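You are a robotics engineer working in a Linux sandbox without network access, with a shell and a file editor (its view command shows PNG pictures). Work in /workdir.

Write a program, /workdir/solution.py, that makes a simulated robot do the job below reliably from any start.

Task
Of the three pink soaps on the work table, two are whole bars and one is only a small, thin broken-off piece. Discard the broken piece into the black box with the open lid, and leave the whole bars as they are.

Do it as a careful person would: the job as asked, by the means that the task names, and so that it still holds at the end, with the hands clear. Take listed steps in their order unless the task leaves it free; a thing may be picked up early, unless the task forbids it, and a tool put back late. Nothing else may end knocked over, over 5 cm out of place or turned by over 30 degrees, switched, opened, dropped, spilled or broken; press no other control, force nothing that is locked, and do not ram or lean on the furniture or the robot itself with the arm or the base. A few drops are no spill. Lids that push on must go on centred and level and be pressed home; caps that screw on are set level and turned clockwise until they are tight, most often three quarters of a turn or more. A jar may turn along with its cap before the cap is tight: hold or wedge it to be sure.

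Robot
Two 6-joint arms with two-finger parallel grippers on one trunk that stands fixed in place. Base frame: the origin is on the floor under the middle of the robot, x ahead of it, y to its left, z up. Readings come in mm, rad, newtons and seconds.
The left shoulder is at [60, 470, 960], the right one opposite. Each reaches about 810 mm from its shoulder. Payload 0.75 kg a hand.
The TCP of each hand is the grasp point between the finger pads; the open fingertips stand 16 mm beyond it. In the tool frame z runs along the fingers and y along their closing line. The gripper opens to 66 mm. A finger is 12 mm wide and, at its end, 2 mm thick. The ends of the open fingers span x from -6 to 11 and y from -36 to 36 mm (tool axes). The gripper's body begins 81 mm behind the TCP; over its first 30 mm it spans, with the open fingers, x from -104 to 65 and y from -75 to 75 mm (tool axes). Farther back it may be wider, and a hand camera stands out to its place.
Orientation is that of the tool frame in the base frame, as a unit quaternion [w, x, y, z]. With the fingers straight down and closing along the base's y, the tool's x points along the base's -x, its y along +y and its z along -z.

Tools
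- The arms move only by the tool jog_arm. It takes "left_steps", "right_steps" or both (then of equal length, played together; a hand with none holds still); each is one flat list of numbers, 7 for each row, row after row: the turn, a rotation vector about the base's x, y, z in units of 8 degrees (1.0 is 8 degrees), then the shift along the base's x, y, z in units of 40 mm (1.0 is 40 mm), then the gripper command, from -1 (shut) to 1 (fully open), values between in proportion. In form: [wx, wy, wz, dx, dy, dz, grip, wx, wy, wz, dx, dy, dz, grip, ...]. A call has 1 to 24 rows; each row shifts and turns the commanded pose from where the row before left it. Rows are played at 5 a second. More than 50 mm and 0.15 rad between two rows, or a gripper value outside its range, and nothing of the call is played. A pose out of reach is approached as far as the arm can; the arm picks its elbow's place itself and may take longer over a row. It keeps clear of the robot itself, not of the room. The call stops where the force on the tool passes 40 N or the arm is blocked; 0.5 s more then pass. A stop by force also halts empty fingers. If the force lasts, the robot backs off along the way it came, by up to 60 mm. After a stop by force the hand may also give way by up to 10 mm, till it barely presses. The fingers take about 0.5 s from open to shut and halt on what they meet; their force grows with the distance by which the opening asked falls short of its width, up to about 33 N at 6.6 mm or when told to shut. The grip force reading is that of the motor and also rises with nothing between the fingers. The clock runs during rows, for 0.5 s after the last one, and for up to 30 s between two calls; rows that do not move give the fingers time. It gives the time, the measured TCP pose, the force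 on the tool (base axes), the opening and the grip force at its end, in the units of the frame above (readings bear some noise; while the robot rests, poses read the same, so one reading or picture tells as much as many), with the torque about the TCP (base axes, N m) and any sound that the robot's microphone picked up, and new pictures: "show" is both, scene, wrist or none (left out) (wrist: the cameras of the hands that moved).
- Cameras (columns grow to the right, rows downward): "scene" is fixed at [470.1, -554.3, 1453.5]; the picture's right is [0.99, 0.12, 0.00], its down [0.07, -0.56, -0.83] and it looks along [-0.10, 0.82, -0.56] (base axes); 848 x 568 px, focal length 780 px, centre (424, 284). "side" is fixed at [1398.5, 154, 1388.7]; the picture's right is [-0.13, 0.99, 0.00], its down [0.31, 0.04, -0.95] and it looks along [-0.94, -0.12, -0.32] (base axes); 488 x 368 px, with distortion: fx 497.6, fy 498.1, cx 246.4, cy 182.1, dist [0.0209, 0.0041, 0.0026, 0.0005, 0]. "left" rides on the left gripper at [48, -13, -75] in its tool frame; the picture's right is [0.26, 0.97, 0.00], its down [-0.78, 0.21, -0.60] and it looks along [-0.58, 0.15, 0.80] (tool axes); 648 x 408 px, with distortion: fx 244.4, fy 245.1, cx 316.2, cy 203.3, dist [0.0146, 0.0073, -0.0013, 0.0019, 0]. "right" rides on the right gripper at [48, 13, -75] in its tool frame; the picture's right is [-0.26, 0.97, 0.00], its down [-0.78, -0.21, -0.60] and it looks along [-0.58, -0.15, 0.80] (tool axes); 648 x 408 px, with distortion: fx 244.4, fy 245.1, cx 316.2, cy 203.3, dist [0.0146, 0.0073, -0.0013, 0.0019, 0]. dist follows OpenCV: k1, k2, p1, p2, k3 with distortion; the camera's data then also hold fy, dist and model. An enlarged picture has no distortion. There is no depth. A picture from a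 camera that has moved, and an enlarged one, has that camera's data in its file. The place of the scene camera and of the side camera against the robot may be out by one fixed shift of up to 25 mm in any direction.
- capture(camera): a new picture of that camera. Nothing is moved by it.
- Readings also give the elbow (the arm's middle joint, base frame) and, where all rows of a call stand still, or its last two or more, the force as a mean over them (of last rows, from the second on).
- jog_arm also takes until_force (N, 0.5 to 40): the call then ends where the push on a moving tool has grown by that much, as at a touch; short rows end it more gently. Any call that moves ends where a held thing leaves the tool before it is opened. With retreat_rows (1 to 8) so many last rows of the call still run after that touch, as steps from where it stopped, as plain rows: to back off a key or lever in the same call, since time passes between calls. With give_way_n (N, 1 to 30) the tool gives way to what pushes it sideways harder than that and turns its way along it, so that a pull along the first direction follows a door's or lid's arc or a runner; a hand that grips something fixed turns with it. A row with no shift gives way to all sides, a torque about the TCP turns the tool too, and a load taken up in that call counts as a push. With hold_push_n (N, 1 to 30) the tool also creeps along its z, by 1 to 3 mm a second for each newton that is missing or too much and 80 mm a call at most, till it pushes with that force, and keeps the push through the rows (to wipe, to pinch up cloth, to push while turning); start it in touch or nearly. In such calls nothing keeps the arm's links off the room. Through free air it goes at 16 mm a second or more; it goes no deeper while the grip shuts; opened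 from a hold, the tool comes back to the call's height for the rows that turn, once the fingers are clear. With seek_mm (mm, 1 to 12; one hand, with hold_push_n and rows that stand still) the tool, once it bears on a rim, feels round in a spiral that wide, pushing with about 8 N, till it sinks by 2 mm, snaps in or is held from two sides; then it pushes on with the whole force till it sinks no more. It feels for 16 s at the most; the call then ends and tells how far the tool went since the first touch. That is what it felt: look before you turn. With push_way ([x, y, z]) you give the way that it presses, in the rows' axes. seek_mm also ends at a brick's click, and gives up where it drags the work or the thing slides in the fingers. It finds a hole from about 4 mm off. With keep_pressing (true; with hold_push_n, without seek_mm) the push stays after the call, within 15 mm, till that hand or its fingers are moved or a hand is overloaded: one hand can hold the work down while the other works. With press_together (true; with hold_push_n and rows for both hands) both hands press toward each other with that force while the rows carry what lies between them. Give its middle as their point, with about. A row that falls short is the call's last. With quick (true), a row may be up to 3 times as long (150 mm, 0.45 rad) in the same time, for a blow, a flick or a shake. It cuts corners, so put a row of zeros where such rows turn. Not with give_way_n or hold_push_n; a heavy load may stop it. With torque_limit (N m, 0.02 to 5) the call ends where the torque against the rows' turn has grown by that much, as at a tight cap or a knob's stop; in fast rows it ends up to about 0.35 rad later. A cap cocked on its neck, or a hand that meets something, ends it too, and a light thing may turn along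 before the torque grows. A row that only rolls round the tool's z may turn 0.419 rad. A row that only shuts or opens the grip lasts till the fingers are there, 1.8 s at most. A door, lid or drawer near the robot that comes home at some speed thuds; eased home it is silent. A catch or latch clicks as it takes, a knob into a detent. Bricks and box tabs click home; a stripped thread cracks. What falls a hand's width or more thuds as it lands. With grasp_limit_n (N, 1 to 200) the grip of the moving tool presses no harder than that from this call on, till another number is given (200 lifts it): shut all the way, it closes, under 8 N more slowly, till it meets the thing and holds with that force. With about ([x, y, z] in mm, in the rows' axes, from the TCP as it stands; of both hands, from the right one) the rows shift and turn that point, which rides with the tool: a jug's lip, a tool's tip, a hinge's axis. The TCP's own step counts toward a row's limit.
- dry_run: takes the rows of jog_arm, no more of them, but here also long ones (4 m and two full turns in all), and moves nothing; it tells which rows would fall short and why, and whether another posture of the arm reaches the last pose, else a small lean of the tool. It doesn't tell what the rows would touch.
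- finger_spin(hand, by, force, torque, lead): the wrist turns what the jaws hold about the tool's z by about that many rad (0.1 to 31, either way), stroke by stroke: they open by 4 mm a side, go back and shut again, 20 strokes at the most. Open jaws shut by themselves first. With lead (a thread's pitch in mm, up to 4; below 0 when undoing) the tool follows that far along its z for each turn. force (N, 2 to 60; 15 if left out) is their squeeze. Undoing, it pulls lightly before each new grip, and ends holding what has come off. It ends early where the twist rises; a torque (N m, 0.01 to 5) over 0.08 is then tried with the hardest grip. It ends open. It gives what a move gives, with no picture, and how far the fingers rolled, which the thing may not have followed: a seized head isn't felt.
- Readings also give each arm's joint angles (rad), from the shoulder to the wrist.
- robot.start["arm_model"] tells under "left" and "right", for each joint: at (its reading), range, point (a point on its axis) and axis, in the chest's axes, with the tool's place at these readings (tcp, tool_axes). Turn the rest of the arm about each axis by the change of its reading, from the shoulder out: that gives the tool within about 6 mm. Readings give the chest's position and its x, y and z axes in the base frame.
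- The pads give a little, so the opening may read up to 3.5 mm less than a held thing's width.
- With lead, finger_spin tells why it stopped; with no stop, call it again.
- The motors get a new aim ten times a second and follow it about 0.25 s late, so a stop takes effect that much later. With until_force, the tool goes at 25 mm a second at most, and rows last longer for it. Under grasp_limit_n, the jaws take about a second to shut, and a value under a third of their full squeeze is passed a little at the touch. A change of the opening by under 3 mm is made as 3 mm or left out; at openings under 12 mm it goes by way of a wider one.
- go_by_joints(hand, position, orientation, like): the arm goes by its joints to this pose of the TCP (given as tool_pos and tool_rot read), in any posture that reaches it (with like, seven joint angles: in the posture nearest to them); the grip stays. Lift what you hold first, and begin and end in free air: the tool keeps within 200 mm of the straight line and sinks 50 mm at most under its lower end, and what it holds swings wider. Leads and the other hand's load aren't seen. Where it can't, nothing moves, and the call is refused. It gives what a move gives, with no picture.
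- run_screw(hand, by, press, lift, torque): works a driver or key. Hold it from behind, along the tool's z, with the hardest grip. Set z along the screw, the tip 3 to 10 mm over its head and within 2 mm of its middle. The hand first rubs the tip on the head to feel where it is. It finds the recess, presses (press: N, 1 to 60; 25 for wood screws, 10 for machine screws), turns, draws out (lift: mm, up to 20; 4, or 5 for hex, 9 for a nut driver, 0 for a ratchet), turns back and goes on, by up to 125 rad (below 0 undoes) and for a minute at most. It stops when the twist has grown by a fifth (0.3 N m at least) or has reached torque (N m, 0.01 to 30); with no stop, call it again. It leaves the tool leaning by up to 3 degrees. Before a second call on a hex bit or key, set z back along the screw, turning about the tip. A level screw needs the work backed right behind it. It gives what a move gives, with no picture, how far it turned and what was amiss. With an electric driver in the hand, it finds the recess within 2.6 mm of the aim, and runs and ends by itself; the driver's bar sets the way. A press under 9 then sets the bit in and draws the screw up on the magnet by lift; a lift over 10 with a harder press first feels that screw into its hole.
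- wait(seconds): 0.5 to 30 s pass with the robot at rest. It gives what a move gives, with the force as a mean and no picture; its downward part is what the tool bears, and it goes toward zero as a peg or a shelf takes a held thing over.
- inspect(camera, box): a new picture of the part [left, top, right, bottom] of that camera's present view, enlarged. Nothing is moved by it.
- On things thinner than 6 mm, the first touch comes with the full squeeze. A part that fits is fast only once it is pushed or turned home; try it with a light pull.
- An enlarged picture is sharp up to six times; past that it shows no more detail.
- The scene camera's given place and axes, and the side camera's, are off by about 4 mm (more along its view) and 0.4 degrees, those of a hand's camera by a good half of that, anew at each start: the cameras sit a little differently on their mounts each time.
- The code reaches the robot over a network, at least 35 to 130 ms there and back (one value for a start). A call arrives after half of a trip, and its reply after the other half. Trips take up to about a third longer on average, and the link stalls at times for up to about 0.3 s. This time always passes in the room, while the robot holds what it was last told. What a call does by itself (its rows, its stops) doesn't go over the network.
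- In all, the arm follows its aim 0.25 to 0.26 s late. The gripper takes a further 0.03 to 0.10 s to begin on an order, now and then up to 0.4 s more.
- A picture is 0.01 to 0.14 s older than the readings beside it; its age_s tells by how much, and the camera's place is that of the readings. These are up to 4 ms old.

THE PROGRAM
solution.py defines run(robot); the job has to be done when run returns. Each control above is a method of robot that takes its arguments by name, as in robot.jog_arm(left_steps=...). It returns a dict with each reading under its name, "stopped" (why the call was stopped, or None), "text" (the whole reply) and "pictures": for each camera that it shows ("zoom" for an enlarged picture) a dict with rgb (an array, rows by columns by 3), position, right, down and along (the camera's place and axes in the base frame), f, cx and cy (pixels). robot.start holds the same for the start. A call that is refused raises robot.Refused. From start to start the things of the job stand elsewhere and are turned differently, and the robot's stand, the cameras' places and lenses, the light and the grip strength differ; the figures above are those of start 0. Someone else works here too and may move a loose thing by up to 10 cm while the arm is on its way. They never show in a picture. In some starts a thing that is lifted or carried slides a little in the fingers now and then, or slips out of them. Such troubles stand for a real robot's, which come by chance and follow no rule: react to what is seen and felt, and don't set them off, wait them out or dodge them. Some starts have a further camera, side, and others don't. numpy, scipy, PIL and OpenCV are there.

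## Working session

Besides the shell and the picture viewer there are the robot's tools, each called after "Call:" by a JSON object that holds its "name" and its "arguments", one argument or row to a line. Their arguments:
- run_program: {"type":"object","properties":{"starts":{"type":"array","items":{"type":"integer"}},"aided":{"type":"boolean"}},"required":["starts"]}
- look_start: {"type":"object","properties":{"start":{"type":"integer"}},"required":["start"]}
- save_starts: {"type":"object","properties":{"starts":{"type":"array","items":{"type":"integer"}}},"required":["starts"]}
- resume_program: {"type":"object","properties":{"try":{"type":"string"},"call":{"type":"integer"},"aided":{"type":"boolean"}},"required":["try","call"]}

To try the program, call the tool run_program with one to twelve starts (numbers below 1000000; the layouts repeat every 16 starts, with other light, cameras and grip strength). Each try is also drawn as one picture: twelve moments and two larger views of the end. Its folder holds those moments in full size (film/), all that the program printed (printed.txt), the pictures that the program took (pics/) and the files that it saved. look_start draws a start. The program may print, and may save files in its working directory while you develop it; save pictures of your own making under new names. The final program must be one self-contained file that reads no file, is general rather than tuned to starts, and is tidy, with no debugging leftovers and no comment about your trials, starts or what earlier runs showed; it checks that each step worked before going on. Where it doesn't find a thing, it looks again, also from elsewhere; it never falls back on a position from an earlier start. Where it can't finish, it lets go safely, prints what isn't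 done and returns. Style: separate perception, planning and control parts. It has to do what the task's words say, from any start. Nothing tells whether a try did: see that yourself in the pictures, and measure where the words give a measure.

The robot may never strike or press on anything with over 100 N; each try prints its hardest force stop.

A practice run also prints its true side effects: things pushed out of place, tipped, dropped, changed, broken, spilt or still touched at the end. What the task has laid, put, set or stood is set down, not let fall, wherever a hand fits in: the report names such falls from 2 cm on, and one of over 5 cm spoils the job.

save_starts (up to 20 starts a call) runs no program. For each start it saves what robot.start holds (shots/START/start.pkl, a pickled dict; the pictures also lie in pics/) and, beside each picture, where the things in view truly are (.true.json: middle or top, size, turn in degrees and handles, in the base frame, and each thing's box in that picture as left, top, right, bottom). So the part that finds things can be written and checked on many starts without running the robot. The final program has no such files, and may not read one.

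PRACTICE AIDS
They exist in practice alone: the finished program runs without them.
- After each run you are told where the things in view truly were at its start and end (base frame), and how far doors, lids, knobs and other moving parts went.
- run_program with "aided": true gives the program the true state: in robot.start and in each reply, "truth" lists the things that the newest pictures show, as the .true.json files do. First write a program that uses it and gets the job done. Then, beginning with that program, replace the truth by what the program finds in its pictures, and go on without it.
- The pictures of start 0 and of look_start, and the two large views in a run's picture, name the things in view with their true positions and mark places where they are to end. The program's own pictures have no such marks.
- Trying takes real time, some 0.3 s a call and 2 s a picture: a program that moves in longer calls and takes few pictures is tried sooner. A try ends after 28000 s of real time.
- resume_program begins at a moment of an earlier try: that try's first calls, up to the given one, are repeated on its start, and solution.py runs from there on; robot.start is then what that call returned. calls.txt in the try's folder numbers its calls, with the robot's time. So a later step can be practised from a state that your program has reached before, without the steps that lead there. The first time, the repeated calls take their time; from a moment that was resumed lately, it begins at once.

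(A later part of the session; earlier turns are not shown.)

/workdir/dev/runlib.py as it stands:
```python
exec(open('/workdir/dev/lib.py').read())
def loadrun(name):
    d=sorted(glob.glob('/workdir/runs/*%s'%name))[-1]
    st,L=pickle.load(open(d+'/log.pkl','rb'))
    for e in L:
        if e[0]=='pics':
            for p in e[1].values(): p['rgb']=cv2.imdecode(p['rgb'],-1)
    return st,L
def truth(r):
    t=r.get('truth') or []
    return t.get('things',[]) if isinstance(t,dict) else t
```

View /workdir/dev/v.png

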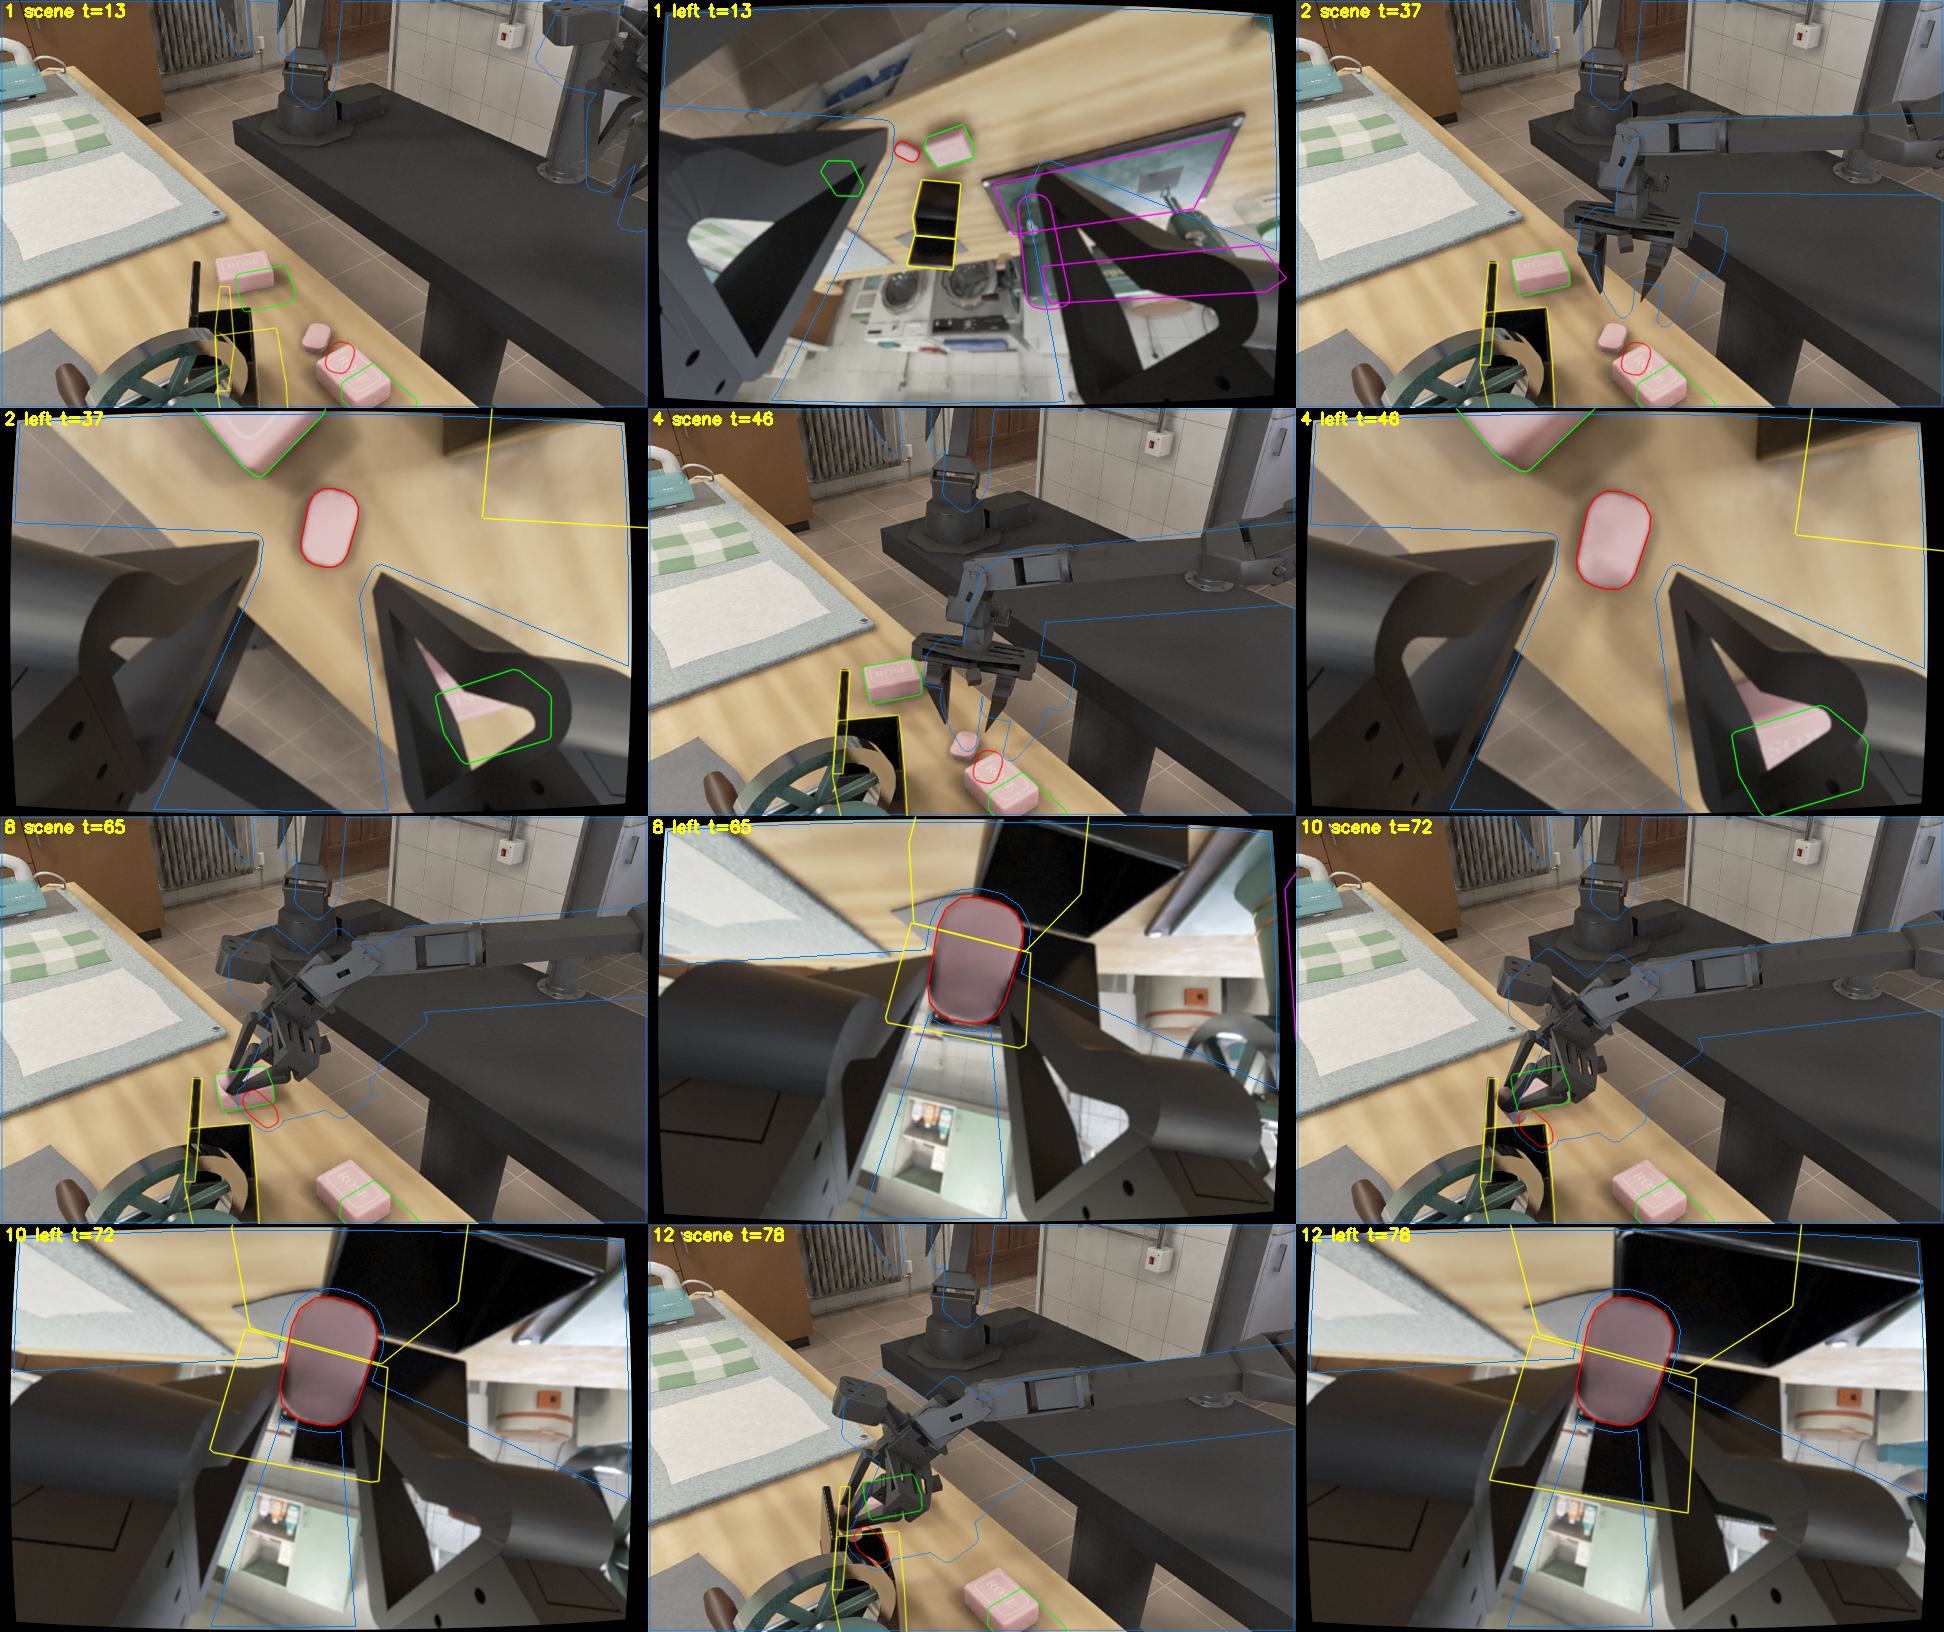

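```bash
cd /workdir && for s in 1 3 4; do echo "=== $s"; grep -v -e route -e set_opening runs/008_start$s/notes.txt | cut -c1-170; python dev/acc.py 008_start$s | cut -c1-150; done
```

```text
=== 1
   0.0 look 0 ss T 2.8s new ['bar 1', 'bar 2', 'piece'] gone [] pe:0.96/0.93 doubt 
   0.0 look 0 srls T 5.4s new ['box', 'machine'] gone [] pe:0.96/0.00/0.56/0.92 bx:0.31/0.28/0.00/0.68 me:0.02/0.00/0.10/0.05 doubt 7.4 7.3 8.2 8.1
  15.0 look 1 sslr T 6.7s new [] gone [] pe:0.97/0.88/0.62/0.88 bx:0.30/0.68/0.34/0.54 me:0.02/0.05/0.22/0.14 doubt 4.8 4.7 5.3 4.9
  15.0 grasp 1.1s left cost 0.85 open 51 tilt 32 cam down rel [ 8.3  0.2 19.3] str 0.90 clr 26.78
  15.0 grasp 0.5s right cost 6.25 open 66 tilt 42 cam down rel [ 4.6 13.6 20.5] str 0.91 clr 4.38
  15.0 release 2.8s left cost 4.34 open 31 tilt 77 cam up rel [  1.7   8.5 204. ] str 0.93 clr 14.13
  15.0 release 2.4s right cost 0.81 open 46 tilt 46 cam up rel [ -8.5 -22.2 130. ] str 0.86 clr 14.88
  15.0 choose 6.8s left 5.19 direct
  35.0 look 2 sl - 1.3s new [] gone [] pe:0.93/0.67 bx:0.26/0.51 me:0.02/0.00 doubt 1.4 1.5
  37.7 settle 0.0s True miss [-1.   1.2 -1.1  0.2 -0.1  0.4] F [-15.5  13.3  -0.6]
  38.5 look 3 sl - 1.3s new [] gone [] pe:0.95/0.67 bx:0.26/0.51 me:0.02/0.00 doubt 1.1 1.2
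  41.8 settle 0.0s True miss [ 0.  -1.9  2.5 -0.  -0.1 -0.2] F [-14.3  14.2   2.2]
  42.6 look 4 sl - 1.4s new [] gone [] pe:0.79/0.66 bx:0.26/0.40 me:0.02/0.00 doubt 1.0 1.1
  45.6 settle 0.0s True miss [-0.2  0.9 -0.8 -0.1  0.1 -0.1] F [-15.8  14.6   2.2]
  46.3 look 5 sl - 1.2s new [] gone [] pe:0.59/0.63 bx:0.25/0.37 me:0.02/0.00 doubt 0.8 1.0
  48.9 settle 0.0s True miss [ 1.4 -0.7  0.7 -0.3  0.2  0.2] F [-15.3  15.4   3.3]
  49.7 look 6 sl - 1.2s new [] gone [] pe:0.38/0.53 bx:0.24/0.30 me:0.03/0.00 doubt 0.8 0.9
  49.7 settle 0.0s False miss [ 1.4 -0.8  0.4 -0.4  0.2  0.4] F [-13.9  13.9   2.6]
  55.5 load [-0.6 -1.8 16.3] turned [ 0.7 -0.6 -0.2] sight 0.56
  55.5 look 7 sl - 1.1s new [] gone ['piece'] bx:0.27/0.24 me:0.03/0.00 doubt 1.3
  68.9 load [-0.6 -2.  16.7] turned [-0.1  0.5  0.2] sight 0.56
  68.9 look 8 sl - 1.1s new [] gone [] bx:0.31/0.33 me:0.03/0.00 doubt 3.2
  71.6 settle 0.0s True miss [ 2.7  1.5  0.4 -0.1  0.3  0.1] F [10.4 -8.6  1.6]
  72.4 load [-0.5 -2.5 16.8] turned [ 0.1 -0.4  0.1] sight 0.54
  72.4 look 9 sl - 1.0s new [] gone [] bx:0.30/0.20 me:0.03/0.00 doubt 3.2
  76.6 settle 0.0s True miss [-1.2 -0.5 -0.   0.2 -0.  -0. ] F [-13.6  13.2   2.5]
  77.4 load [-0.8 -2.4 16.8] turned [-0.1  0.4  0.3] sight 0.56
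  77.4 look 10 sl - 1.0s new [] gone [] bx:0.26/0.20 me:0.02/0.00 doubt 3.1
  80.0 settle 0.0s True miss [ 1.7  0.   0.9 -0.   0.  -0. ] F [-12.3  15.3   1.4]
  80.7 load [-0.6 -2.2 16.9] turned [-0.3  0.6  0.2] sight 0.56
  80.7 look 11 sl - 1.0s new [] gone [] bx:0.28/0.09 me:0.02/0.00 doubt 3.1
  83.1 settle 0.0s True miss [-0.3 -0.2  0.8 -0.1 -0.2 -0.1] F [-15.4  15.7   3.4]
  83.9 load [-0.7 -2.4 16.9] turned [-0.1 -0.  -0. ] sight 0.56
  83.9 look 12 sl - 0.1s new [] gone [] bx:0.17/0.18 me:0.03/0.00 doubt 3.1
  85.4 settle 0.0s True miss [-0.3  0.5  0.3  0.  -0.2  0.1] F [-14.6  16.3   1.8]
  86.2 load [-0.5 -2.2 16.8] turned [-0.3 -0.1  0.2] sight 0.56
  86.2 look 13 sl - 0.9s new [] gone [] bx:0.20/0.19 me:0.02/0.00 doubt 3.0
  86.2 settle 0.0s False miss [-0.2  0.3 -0.1  0.2 -0.1  0.1] F [-12.8  14.8   1.9]
  92.9 look 14 sl T 1.8s new [] gone [] bx:0.27/0.70 me:0.02/0.00 doubt 1.4
  92.9 pink_in_box 0.0s left 0.00 of 0
  92.9 viewpoint 0.3s left 48 5.12 [ 491.9   -2.5 1078.1]
  92.9 viewpoint 0.3s right 48 0.76 [ 534.4 -162.3 1098.1]
 109.3 look 15 sr T 1.9s new [] gone [] bx:0.29/0.70 me:0.02/0.00 doubt 2.8
 109.3 pink_in_box 0.0s right 1320.00 of 4408
 109.3 pink_in_box 0.0s right 1320.00 of 4408
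 116.8 PRINT Done: the broken piece lies in the box.
== 008_start1
 0 t=  0 box/common [2.1 5.9 0. ] piece err [-0.5 -0.6  0.3] true [504.   0. 847.] 0
 0 t=  0 box/common [-1.6 -3.1 -0.3] byaw 0.2 piece err [0.  0.6 0.7] true [504.   0. 847.] 0
 1 t= 15 box/common [-2.1 -3.6 -0.4] byaw 0.3 piece err [0.3 0.7 0.9] true [504.   0. 847.] 0
 2 t= 35 box/common [-3.  -4.  -0.4] byaw 0.2 piece err [0.1 0.6 0.7] true [504.   0. 847.] 0
 3 t= 38 box/common [-3.  -3.9 -0.4] byaw 0.2 piece err [0.2 0.6 0.8] true [504.   0. 847.] 0
 4 t= 43 box/common [-3.  -3.9 -0.5] byaw 0.2 piece err [0.3 0.5 0.8] true [504.   0. 847.] 0
 5 t= 46 box/common [-3.  -3.9 -0.5] byaw 0.1 piece err [0.3 0.5 0.8] true [504.   0. 847.] 0
 6 t= 50 box/common [-3.  -3.8 -0.5] byaw 0.1 piece err [0.3 0.3 0.8] true [504.   0. 847.] 0
 7 t= 56 box/common [-3.  -3.8 -0.5] byaw 0.1 HELD err [ 0.8 -0.6  0.7] tilt est 2 true 3 true in box frame [ 17.8 139.1  67. ]
 8 t= 69 box/common [-2.7 -3.7 -0.6] byaw 0.1 HELD err [1.3 0.3 3.5] tilt est 73 true 107 true in box frame [ -0.2  45.7 257. ]
 9 t= 72 box/common [-2.5 -3.7 -0.6] byaw 0.1 HELD err [ 0.6 -0.6  3.8] tilt est 71 true 109 true in box frame [  1.   48.5 241. ]
10 t= 77 box/common [-2.5 -3.7 -0.6] byaw 0.1 HELD err [ 1.  -0.7  4.9] tilt est 71 true 110 true in box frame [  2.8  19.4 217. ]
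11 t= 81 box/common [-2.5 -3.8 -0.6] byaw 0.1 HELD err [-0.  -0.2  4.7] tilt est 70 true 110 true in box frame [ -0.3   4.5 203. ]
12 t= 84 box/common [-2.5 -3.9 -0.7] byaw 0.3 HELD err [0.4 1.6 3.8] tilt est 70 true 109 true in box frame [  0.8  -5.8 195. ]
13 t= 86 box/common [-2.5 -3.9 -0.7] byaw 0.3 HELD err [0.1 2.6 4.3] tilt est 70 true 109 true in box frame [ -0.4  -8.5 196. ]
14 t= 93 box/common [-2.7 -4.2 -0.7] byaw 0.0 no piece; true [520. -91. 851.]
15 t=109 box/common [-2.2 -4.4 -0.7] byaw -0.0 no piece; true [520. -91. 851.]
=== 3
   0.0 look 0 ss T 3.0s new ['bar 1', 'box', 'piece'] gone [] pe:0.42/0.15 bx:0.89/-0.13 doubt 
   0.0 look 0 srls T 5.3s new ['machine'] gone [] pe:0.42/0.00/-0.26/0.15 bx:0.88/0.00/0.41/0.03 me:0.15/0.00/0.22/0.00 doubt 10.6 10.6 6.4 6.1
  14.5 look 1 sslr T 6.9s new ['piece', 'bar 2'] gone [] pe:0.98/-0.45/0.94/0.08 bx:0.88/0.36/0.78/0.62 me:0.14/0.00/0.20/0.29 doubt 4.2 4.5 6.5 6.6
  14.5 grasp 0.6s left cost 0.01 open 51 tilt 1 cam down rel [-1.6 -0.  17.8] str 0.83 clr 27.23
  14.5 grasp 0.4s right cost 2.02 open 66 tilt 38 cam down rel [-0.4 10.1 19.3] str 0.91 clr 11.86
  14.5 release 3.7s left cost 4.66 open 31 tilt 86 cam up rel [ -8.7  -1.  205.2] str 0.73 clr 10.66
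  14.5 release 0.3s right cost 20407.32 open 46 tilt 89 cam up rel [-30.5 -19.  130. ] str 1.00 clr 6.56
  14.5 choose 5.0s left 4.66 direct
  32.4 look 2 sl - 0.2s new [] gone [] pe:0.97/0.98 bx:0.89/0.00 me:0.15/0.01 doubt 1.1 2.0
  32.4 settle 0.0s False miss [-0.4 -4.7  1.7 -0.1 -0.9 -1.4] F [-11.   12.4  -0.8]
  35.8 settle 0.0s True miss [ 1.9  0.3  3.1  0.2 -0.1  0.2] F [ 3.8 -4.7  3.1]
  36.5 look 3 sl - 0.5s new ['piece'] gone [] pe:0.95/0.83 bx:0.88/0.00 me:0.15/0.00 doubt 1.2 1.8
  36.5 PRINT Setback: the piece is no longer where it was.
  39.3 look 4 sl T 1.8s new [] gone [] pe:0.95/0.78 bx:0.88/0.00 me:0.15/0.00 doubt 1.0 1.7
  39.3 grasp 1.3s left cost 0.15 open 51 tilt 15 cam down rel [ 1.8 -0.1 19.2] str 0.88 clr 29.53
  39.3 grasp 0.3s right cost 4.54 open 66 tilt 33 cam up rel [ 1.8 10.4 19.3] str 0.96 clr 7.48
  39.3 release 3.5s left cost 4.69 open 31 tilt 74 cam up rel [-24.5  -2.8 206.3] str 0.76 clr 14.14
  39.3 release 0.3s right cost 20394.19 open 46 tilt 92 cam up rel [-30.5 -19.9 142.9] str 1.00 clr 4.46
  39.3 choose 5.3s left 4.85 direct
  50.4 look 5 sl - 0.2s new [] gone [] pe:0.97/0.93 bx:0.89/0.18 me:0.14/0.00 doubt 0.9 1.2
  52.1 settle 0.0s True miss [-2.1  1.4 -5.   0.5  0.5  0.2] F [ 1.2 -2.5  5.5]
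  52.9 look 6 sl - 0.2s new [] gone [] pe:0.97/0.93 bx:0.89/0.17 me:0.14/0.00 doubt 0.7 1.1
  55.3 settle 0.0s True miss [ 0.5 -1.  -0.6  0.2 -0.   0. ] F [ 1.6 -2.5  5.5]
  56.1 look 7 sl - 0.2s new [] gone [] pe:0.89/0.93 bx:0.89/0.09 me:0.14/0.00 doubt 0.7 1.0
  59.1 settle 0.0s True miss [-2.1 -0.2  0.  -0.3 -0.1 -0.2] F [-15.2  15.8  -1.2]
  59.9 look 8 sl - 0.2s new [] gone [] pe:0.58/0.92 bx:0.89/0.07 me:0.15/0.00 doubt 0.6 1.0
  62.7 settle 0.0s True miss [0.5 0.4 1.2 0.  0.3 0.1] F [-6.3  5.6  1.7]
  63.5 look 9 sl - 0.2s new [] gone [] pe:0.46/0.86 bx:0.87/0.05 me:0.15/0.00 doubt 0.6 1.2
  63.5 settle 0.0s False miss [ 0.8  0.1  1.3 -0.   0.1  0.2] F [-5.2  5.3  1.9]
  68.0 load [ 0.1 -1.3 12.2] turned [ 0.5 -0.7 -0.7] sight 0.54
  68.0 look 10 sl - 0.2s new [] gone ['piece'] bx:0.87/0.13 me:0.15/0.00 doubt 1.2
  79.0 load [-3.4 -3.  12.4] turned [ 0.9 -0.5 -0.1] sight 0.52
  79.0 look 11 sl - 0.2s new [] gone [] bx:0.87/0.06 me:0.15/0.00 doubt 2.9
  80.7 settle 0.0s True miss [-1.   0.5 -0.6 -0.4 -0.  -0.1] F [ 11.2 -12.3  -0.6]
  81.5 load [-3.3 -3.2 12.3] turned [-0.1 -1.2 -0.6] sight 0.50
  81.5 look 12 sl - 0.2s new [] gone [] bx:0.87/0.05 me:0.15/-0.00 doubt 2.9
  85.0 settle 0.0s True miss [-1.6 -0.8 -0.3  0.6  0.1 -0.2] F [-10.6  10.8  -0.2]
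  85.8 load [-3.4 -3.  12.3] turned [-0.4 -0.1 -0.4] sight 0.50
  85.8 look 13 sl - 0.2s new [] gone [] bx:0.84/0.02 me:0.15/0.00 doubt 3.0
  87.5 settle 0.0s True miss [ 1.5  1.5 -0.1 -0.1  0.1  0.3] F [-11.1   7.1   1.7]
  88.3 load [-3.4 -3.  12.5] turned [-0.3  0.2 -0.3] sight 0.50
  88.3 look 14 sl - 0.2s new [] gone [] bx:0.77/0.02 me:0.15/0.00 doubt 3.1
  89.8 settle 0.0s True miss [ 0.5  0.9  0.8  0.1 -0.3 -0.1] F [-13.1   9.8   1.5]
  90.6 load [-3.3 -2.8 12.6] turned [-0.4  0.2 -0.2] sight 0.50
  90.6 look 15 sl - 0.2s new [] gone [] bx:0.73/0.04 me:0.15/0.00 doubt 2.9
  90.6 settle 0.0s False miss [-0.1  1.1  0.7  0.1 -0.3 -0.1] F [-10.9   9.2  -0.1]
  94.3 look 16 sl T 1.6s new [] gone [] bx:0.79/0.28 me:0.15/0.00 doubt 2.0
  94.3 pink_in_box 0.0s left 320.00 of 1076
  94.3 pink_in_box 0.0s left 320.00 of 1076
 104.4 PRINT Done: the broken piece lies in the box.
== 008_start3
 0 t=  0 box/common [4.2 8.6 0.1] byaw 0.2 piece err [   6.9 -134.4   -0.1] true [408. 116. 847.] 0
 0 t=  0 box/common [-3.1  0.3  0.1] byaw -0.2 piece err [   5.9 -132.    -1.7] true [408. 116. 847.] 0
 1 t= 14 box/common [-2.3  1.4  0.1] byaw -0.3 piece err [-0.2  0.5  0.1] true [408. 116. 847.] 0
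 2 t= 32 box/common [-2.5  1.3  0.1] byaw -0.3 piece err [0.1 0.3 0.4] true [408. 116. 847.] 0
 3 t= 36 box/common [-2.8  1.4  0. ] byaw -0.3 piece err [ 0.1 -1.  -0.1] true [489.  77. 847.] 0
 4 t= 39 box/common [-2.9  1.4  0. ] byaw -0.3 piece err [ 0.1 -1.1 -0. ] true [489.  77. 847.] 0
 5 t= 50 box/common [-2.7  0.9  0.1] byaw -0.1 piece err [-0.5 -0.1 -0.2] true [489.  77. 847.] 0
 6 t= 53 box/common [-2.6  0.8  0.1] byaw -0.1 piece err [-0.6  0.1 -0.2] true [489.  77. 847.] 0
 7 t= 56 box/common [-2.7  0.8  0.1] byaw -0.0 piece err [-0.4 -0.  -0.1] true [489.  77. 847.] 0
 8 t= 60 box/common [-2.8  0.9  0.1] byaw 0.0 piece err [-0.2  0.  -0.1] true [489.  77. 847.] 0
 9 t= 64 box/common [-3.   1.1  0.1] byaw 0.0 piece err [ 0.1 -0.4 -0.2] true [489.  77. 847.] 0
10 t= 68 box/common [-2.9  1.   0.1] byaw 0.0 HELD err [-0.3 -0.4  0. ] tilt est 3 true 3 true in box frame [-161.8  -28.1   70. ]
11 t= 79 box/common [-3.1  1.4  0.1] byaw 0.1 HELD err [-0.4 -0.2 -0.7] tilt est 86 true 88 true in box frame [-59.5   9.7 230. ]
12 t= 82 box/common [-3.2  1.5  0. ] byaw 0.0 HELD err [ 0.   0.3 -0.9] tilt est 87 true 90 true in box frame [-59.2  14.8 253. ]
13 t= 86 box/common [-3.2  1.5  0. ] byaw 0.0 HELD err [ 0.3 -0.2 -0.8] tilt est 87 true 91 true in box frame [-33.4   2.7 227. ]
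14 t= 88 box/common [-3.3  1.6  0. ] byaw -0.0 HELD err [ 0.  -0.4 -1.5] tilt est 87 true 91 true in box frame [-23.1  -5.2 214. ]
15 t= 91 box/common [-3.3  1.6 -0. ] byaw -0.0 HELD err [ 1.  -0.7 -1.3] tilt est 87 true 90 true in box frame [-14.7  -8.5 205. ]
16 t= 94 box/common [-2.8  1.7 -0. ] byaw -0.1 no piece; true [597. 147. 851.]
=== 4
   0.0 look 0 ss T 2.8s new ['box', 'piece', 'machine'] gone [] pe:0.39/0.30 bx:0.53/0.20 me:0.09/0.02 doubt 
   0.0 look 0 srls T 4.9s new ['piece', 'machine', 'bar 1', 'bar 2'] gone [] pe:0.99/0.00/1.00/0.97 bx:0.41/0.53/0.25/0.52 me:0.31/0.00/-0.01/0.14 doubt 6.9 6.9 6.7 6.8
  14.3 look 1 sslr T 8.0s new [] gone [] pe:0.99/1.00/1.00/1.00 bx:0.38/0.55/0.51/0.63 me:0.34/0.13/0.18/0.15 doubt 4.6 4.5 4.7 4.4
  14.3 grasp 0.5s left cost 0.47 open 51 tilt 25 cam down rel [ 4.8  0.4 19.7] str 0.89 clr 12.62
  14.3 grasp 0.1s right cost 10.20 open 66 tilt 52 cam down rel [ 0.8 18.9 19.5] str 0.96 clr 4.10
  14.3 release 2.3s left cost 2.86 open 31 tilt 92 cam down rel [-28.  -19.6 127.6] str 0.92 clr 10.13
  14.3 release 2.8s right cost 0.60 open 46 tilt 43 cam up rel [  0.7 -25.1 126.3] str 0.87 clr 14.09
  14.3 choose 5.8s left 3.33 direct
  34.6 look 2 sl - 0.2s new [] gone [] pe:0.98/0.96 bx:0.39/0.00 me:0.33/0.00 doubt 1.7 1.9
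  36.2 settle 0.0s True miss [-0.9 -0.2  0.6  0.   0.   0.3] F [-13.4  12.7  -1.7]
  37.0 look 3 sl - 0.2s new [] gone [] pe:0.99/0.97 bx:0.39/0.00 me:0.32/0.00 doubt 1.4 1.7
  39.3 settle 0.0s True miss [ 1.9  0.8  2.  -0.2 -0.3  0.1] F [-12.8  11.7   1.5]
  40.1 look 4 sl - 1.0s new [] gone [] pe:0.88/0.97 bx:0.38/0.00 me:0.32/0.00 doubt 1.0 1.5
  43.9 settle 0.0s True miss [-0.1  0.4 -0.   0.3  0.1 -0.2] F [-16.5  10.9   1.9]
  44.7 look 5 sl - 0.9s new [] gone [] pe:0.61/0.96 bx:0.38/0.00 me:0.27/0.00 doubt 0.8 1.4
  47.1 settle 0.0s True miss [-1.3 -0.2 -0.3  0.   0.1  0.2] F [-15.4  12.7   2. ]
  47.9 look 6 sl - 0.8s new [] gone [] pe:0.35/0.92 bx:0.36/0.00 me:0.28/0.00 doubt 0.6 1.4
  47.9 settle 0.0s False miss [-1.3 -0.3 -0.6 -0.   0.1 -0.2] F [-12.2   8.7   2. ]
  53.4 load [ 1.9  0.7 13.8] turned [ 0.2 -0.2  0.7] sight 0.58
  53.4 look 7 sl - 0.2s new [] gone ['piece'] bx:0.39/0.00 me:0.32/0.01 doubt 1.8
  61.5 load [ 1.8  0.7 13.8] turned [ 0.6 -2.2 -0.5] sight 0.58
  61.5 look 8 sl - 0.1s new [] gone [] bx:0.39/0.27 me:0.33/0.00 doubt 2.4
  63.3 settle 0.0s True miss [ 0.5 -2.3  5.1 -0.3 -0.5  0.3] F [-9.1 15.1  3.8]
  64.1 load [ 2.3  0.6 13. ] turned [ 0.5 -0.   0.9] sight 0.58
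  64.1 look 9 sl - 0.1s new [] gone [] bx:0.35/0.36 me:0.34/0.00 doubt 2.2
  66.5 settle 0.0s True miss [ 2.2  3.4  0.8 -0.1 -0.1  0.1] F [-13.2  17.    3.8]
  67.3 load [ 2.3  0.4 12.2] turned [ 0.2  0.7 -0.1] sight 0.58
  67.3 look 10 sl - 0.6s new [] gone [] bx:0.34/0.21 me:0.34/0.00 doubt 1.9
  69.6 settle 0.0s True miss [-0.2 -0.6  0.2  0.3 -0.1 -0.3] F [-14.7  18.3   4.9]
  70.4 load [ 2.4  0.3 11.8] turned [-0.1  0.  -0.8] sight 0.54
  70.4 look 11 sl - 0.6s new [] gone [] bx:0.24/0.18 me:0.33/0.00 doubt 1.4
  72.5 settle 0.0s True miss [0.4 1.1 0.6 0.  0.1 0.1] F [-16.8  18.6   5.7]
  73.3 load [-4.1 -0.  12.4] turned [-0.7 17.   0.9] sight 0.34
  73.3 look 12 sl - 0.6s new [] gone [] bx:0.20/0.13 me:0.33/0.00 doubt 1.2
  77.8 settle 0.0s True miss [ 0.9 -0.2  1.7 -0.2 -0.2  0.2] F [-14.7  16.1   4.5]
  78.7 load [-10.4  -1.8  16. ] turned [ 0.3 10.7  1.4] sight 0.43
  78.7 look 13 sl - 0.6s new [] gone [] bx:0.22/0.16 me:0.34/0.00 doubt 1.3
  82.0 settle 0.0s True miss [ 0.   1.  -2.4  0.4  0.8  0.3] F [ 14.5 -16.9   1.7]
  87.7 look 14 sl T 1.0s new [] gone [] bx:0.24/0.74 me:0.33/0.00 doubt 1.1
  87.7 pink_in_box 0.0s left 0.00 of 0
  87.7 viewpoint 0.2s left 48 3.31 [ 562.6  -14.1 1089.3]
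  87.7 viewpoint 0.3s right 48 0.94 [ 618.9 -130.3 1082.3]
 104.2 look 15 sr T 1.5s new [] gone [] bx:0.24/0.45 me:0.32/0.00 doubt 3.0
 104.2 pink_in_box 0.0s right 1360.00 of 4176
 104.2 pink_in_box 0.0s right 1360.00 of 4176
 113.5 PRINT Done: the broken piece lies in the box.
== 008_start4
 0 t=  0 box/common [-2.2 -4.8  0.1] byaw -1.4 piece err [-131.1   71.5   -0.4] true [559. 101. 847.] 0
 0 t=  0 box/common [ 0.6 -6.3 -0. ] byaw -1.3 piece err [-0.4  0.9  0.9] true [559. 101. 847.] 0
 1 t= 14 box/common [ 0.3 -2.5 -0. ] byaw -1.1 piece err [-0.3  1.   0.5] true [559. 101. 847.] 0
 2 t= 35 box/common [ 0.2 -2.5 -0. ] byaw -1.1 piece err [-0.1  0.7  0.5] true [559. 101. 847.] 0
 3 t= 37 box/common [ 0.1 -2.5 -0. ] byaw -1.1 piece err [0.1 0.5 0.5] true [559. 101. 847.] 0
 4 t= 40 box/common [-0.  -2.4 -0.1] byaw -1.1 piece err [0.4 0.4 0.5] true [559. 101. 847.] 0
 5 t= 45 box/common [-0.1 -2.3 -0.1] byaw -1.1 piece err [0.6 0.4 0.4] true [559. 101. 847.] 0
 6 t= 48 box/common [-0.2 -2.2 -0.1] byaw -1.1 piece err [0.7 0.3 0.4] true [559. 101. 847.] 0
 7 t= 53 box/common [-0.3 -2.2 -0.1] byaw -1.1 HELD err [1.4 0.3 0. ] tilt est 2 true 2 true in box frame [-221.7  -11.3   73. ]
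 8 t= 62 box/common [-0.1 -2.8 -0.1] byaw -0.9 HELD err [-1.8  4.2 -1.1] tilt est 68 true 66 true in box frame [-68.6 -54.2 175. ]
 9 t= 64 box/common [-0.2 -2.6 -0.2] byaw -0.7 HELD err [-2.4  4.4  0.7] tilt est 69 true 67 true in box frame [-61.2 -50.1 158. ]
10 t= 67 box/common [-0.2 -2.6 -0.2] byaw -0.6 HELD err [-5.8  4.4  0.1] tilt est 69 true 67 true in box frame [-31.3 -29.5 141. ]
11 t= 70 box/common [-0.5 -2.4 -0.2] byaw -0.4 HELD err [-3.9  3.7 -0.5] tilt est 69 true 67 true in box frame [-21.3 -12.6 133. ]
12 t= 73 box/common [-0.7 -2.2 -0.2] byaw -0.3 HELD err [-2.9  2.8  5.9] tilt est 52 true 68 true in box frame [-12.6  -7.8 127. ]
13 t= 79 box/common [-0.7 -2.2 -0.2] byaw -0.3 HELD err [-0.4 -0.5 12.7] tilt est 40 true 67 true in box frame [-15.1  -9.2 119. ]
14 t= 88 box/common [ 0.4 -4.4 -0.2] byaw 0.6 no piece; true [609. -82. 851.]
15 t=104 box/common [-1.3 -3.5 -0.3] byaw 0.2 no piece; true [609. -82. 851.]
```

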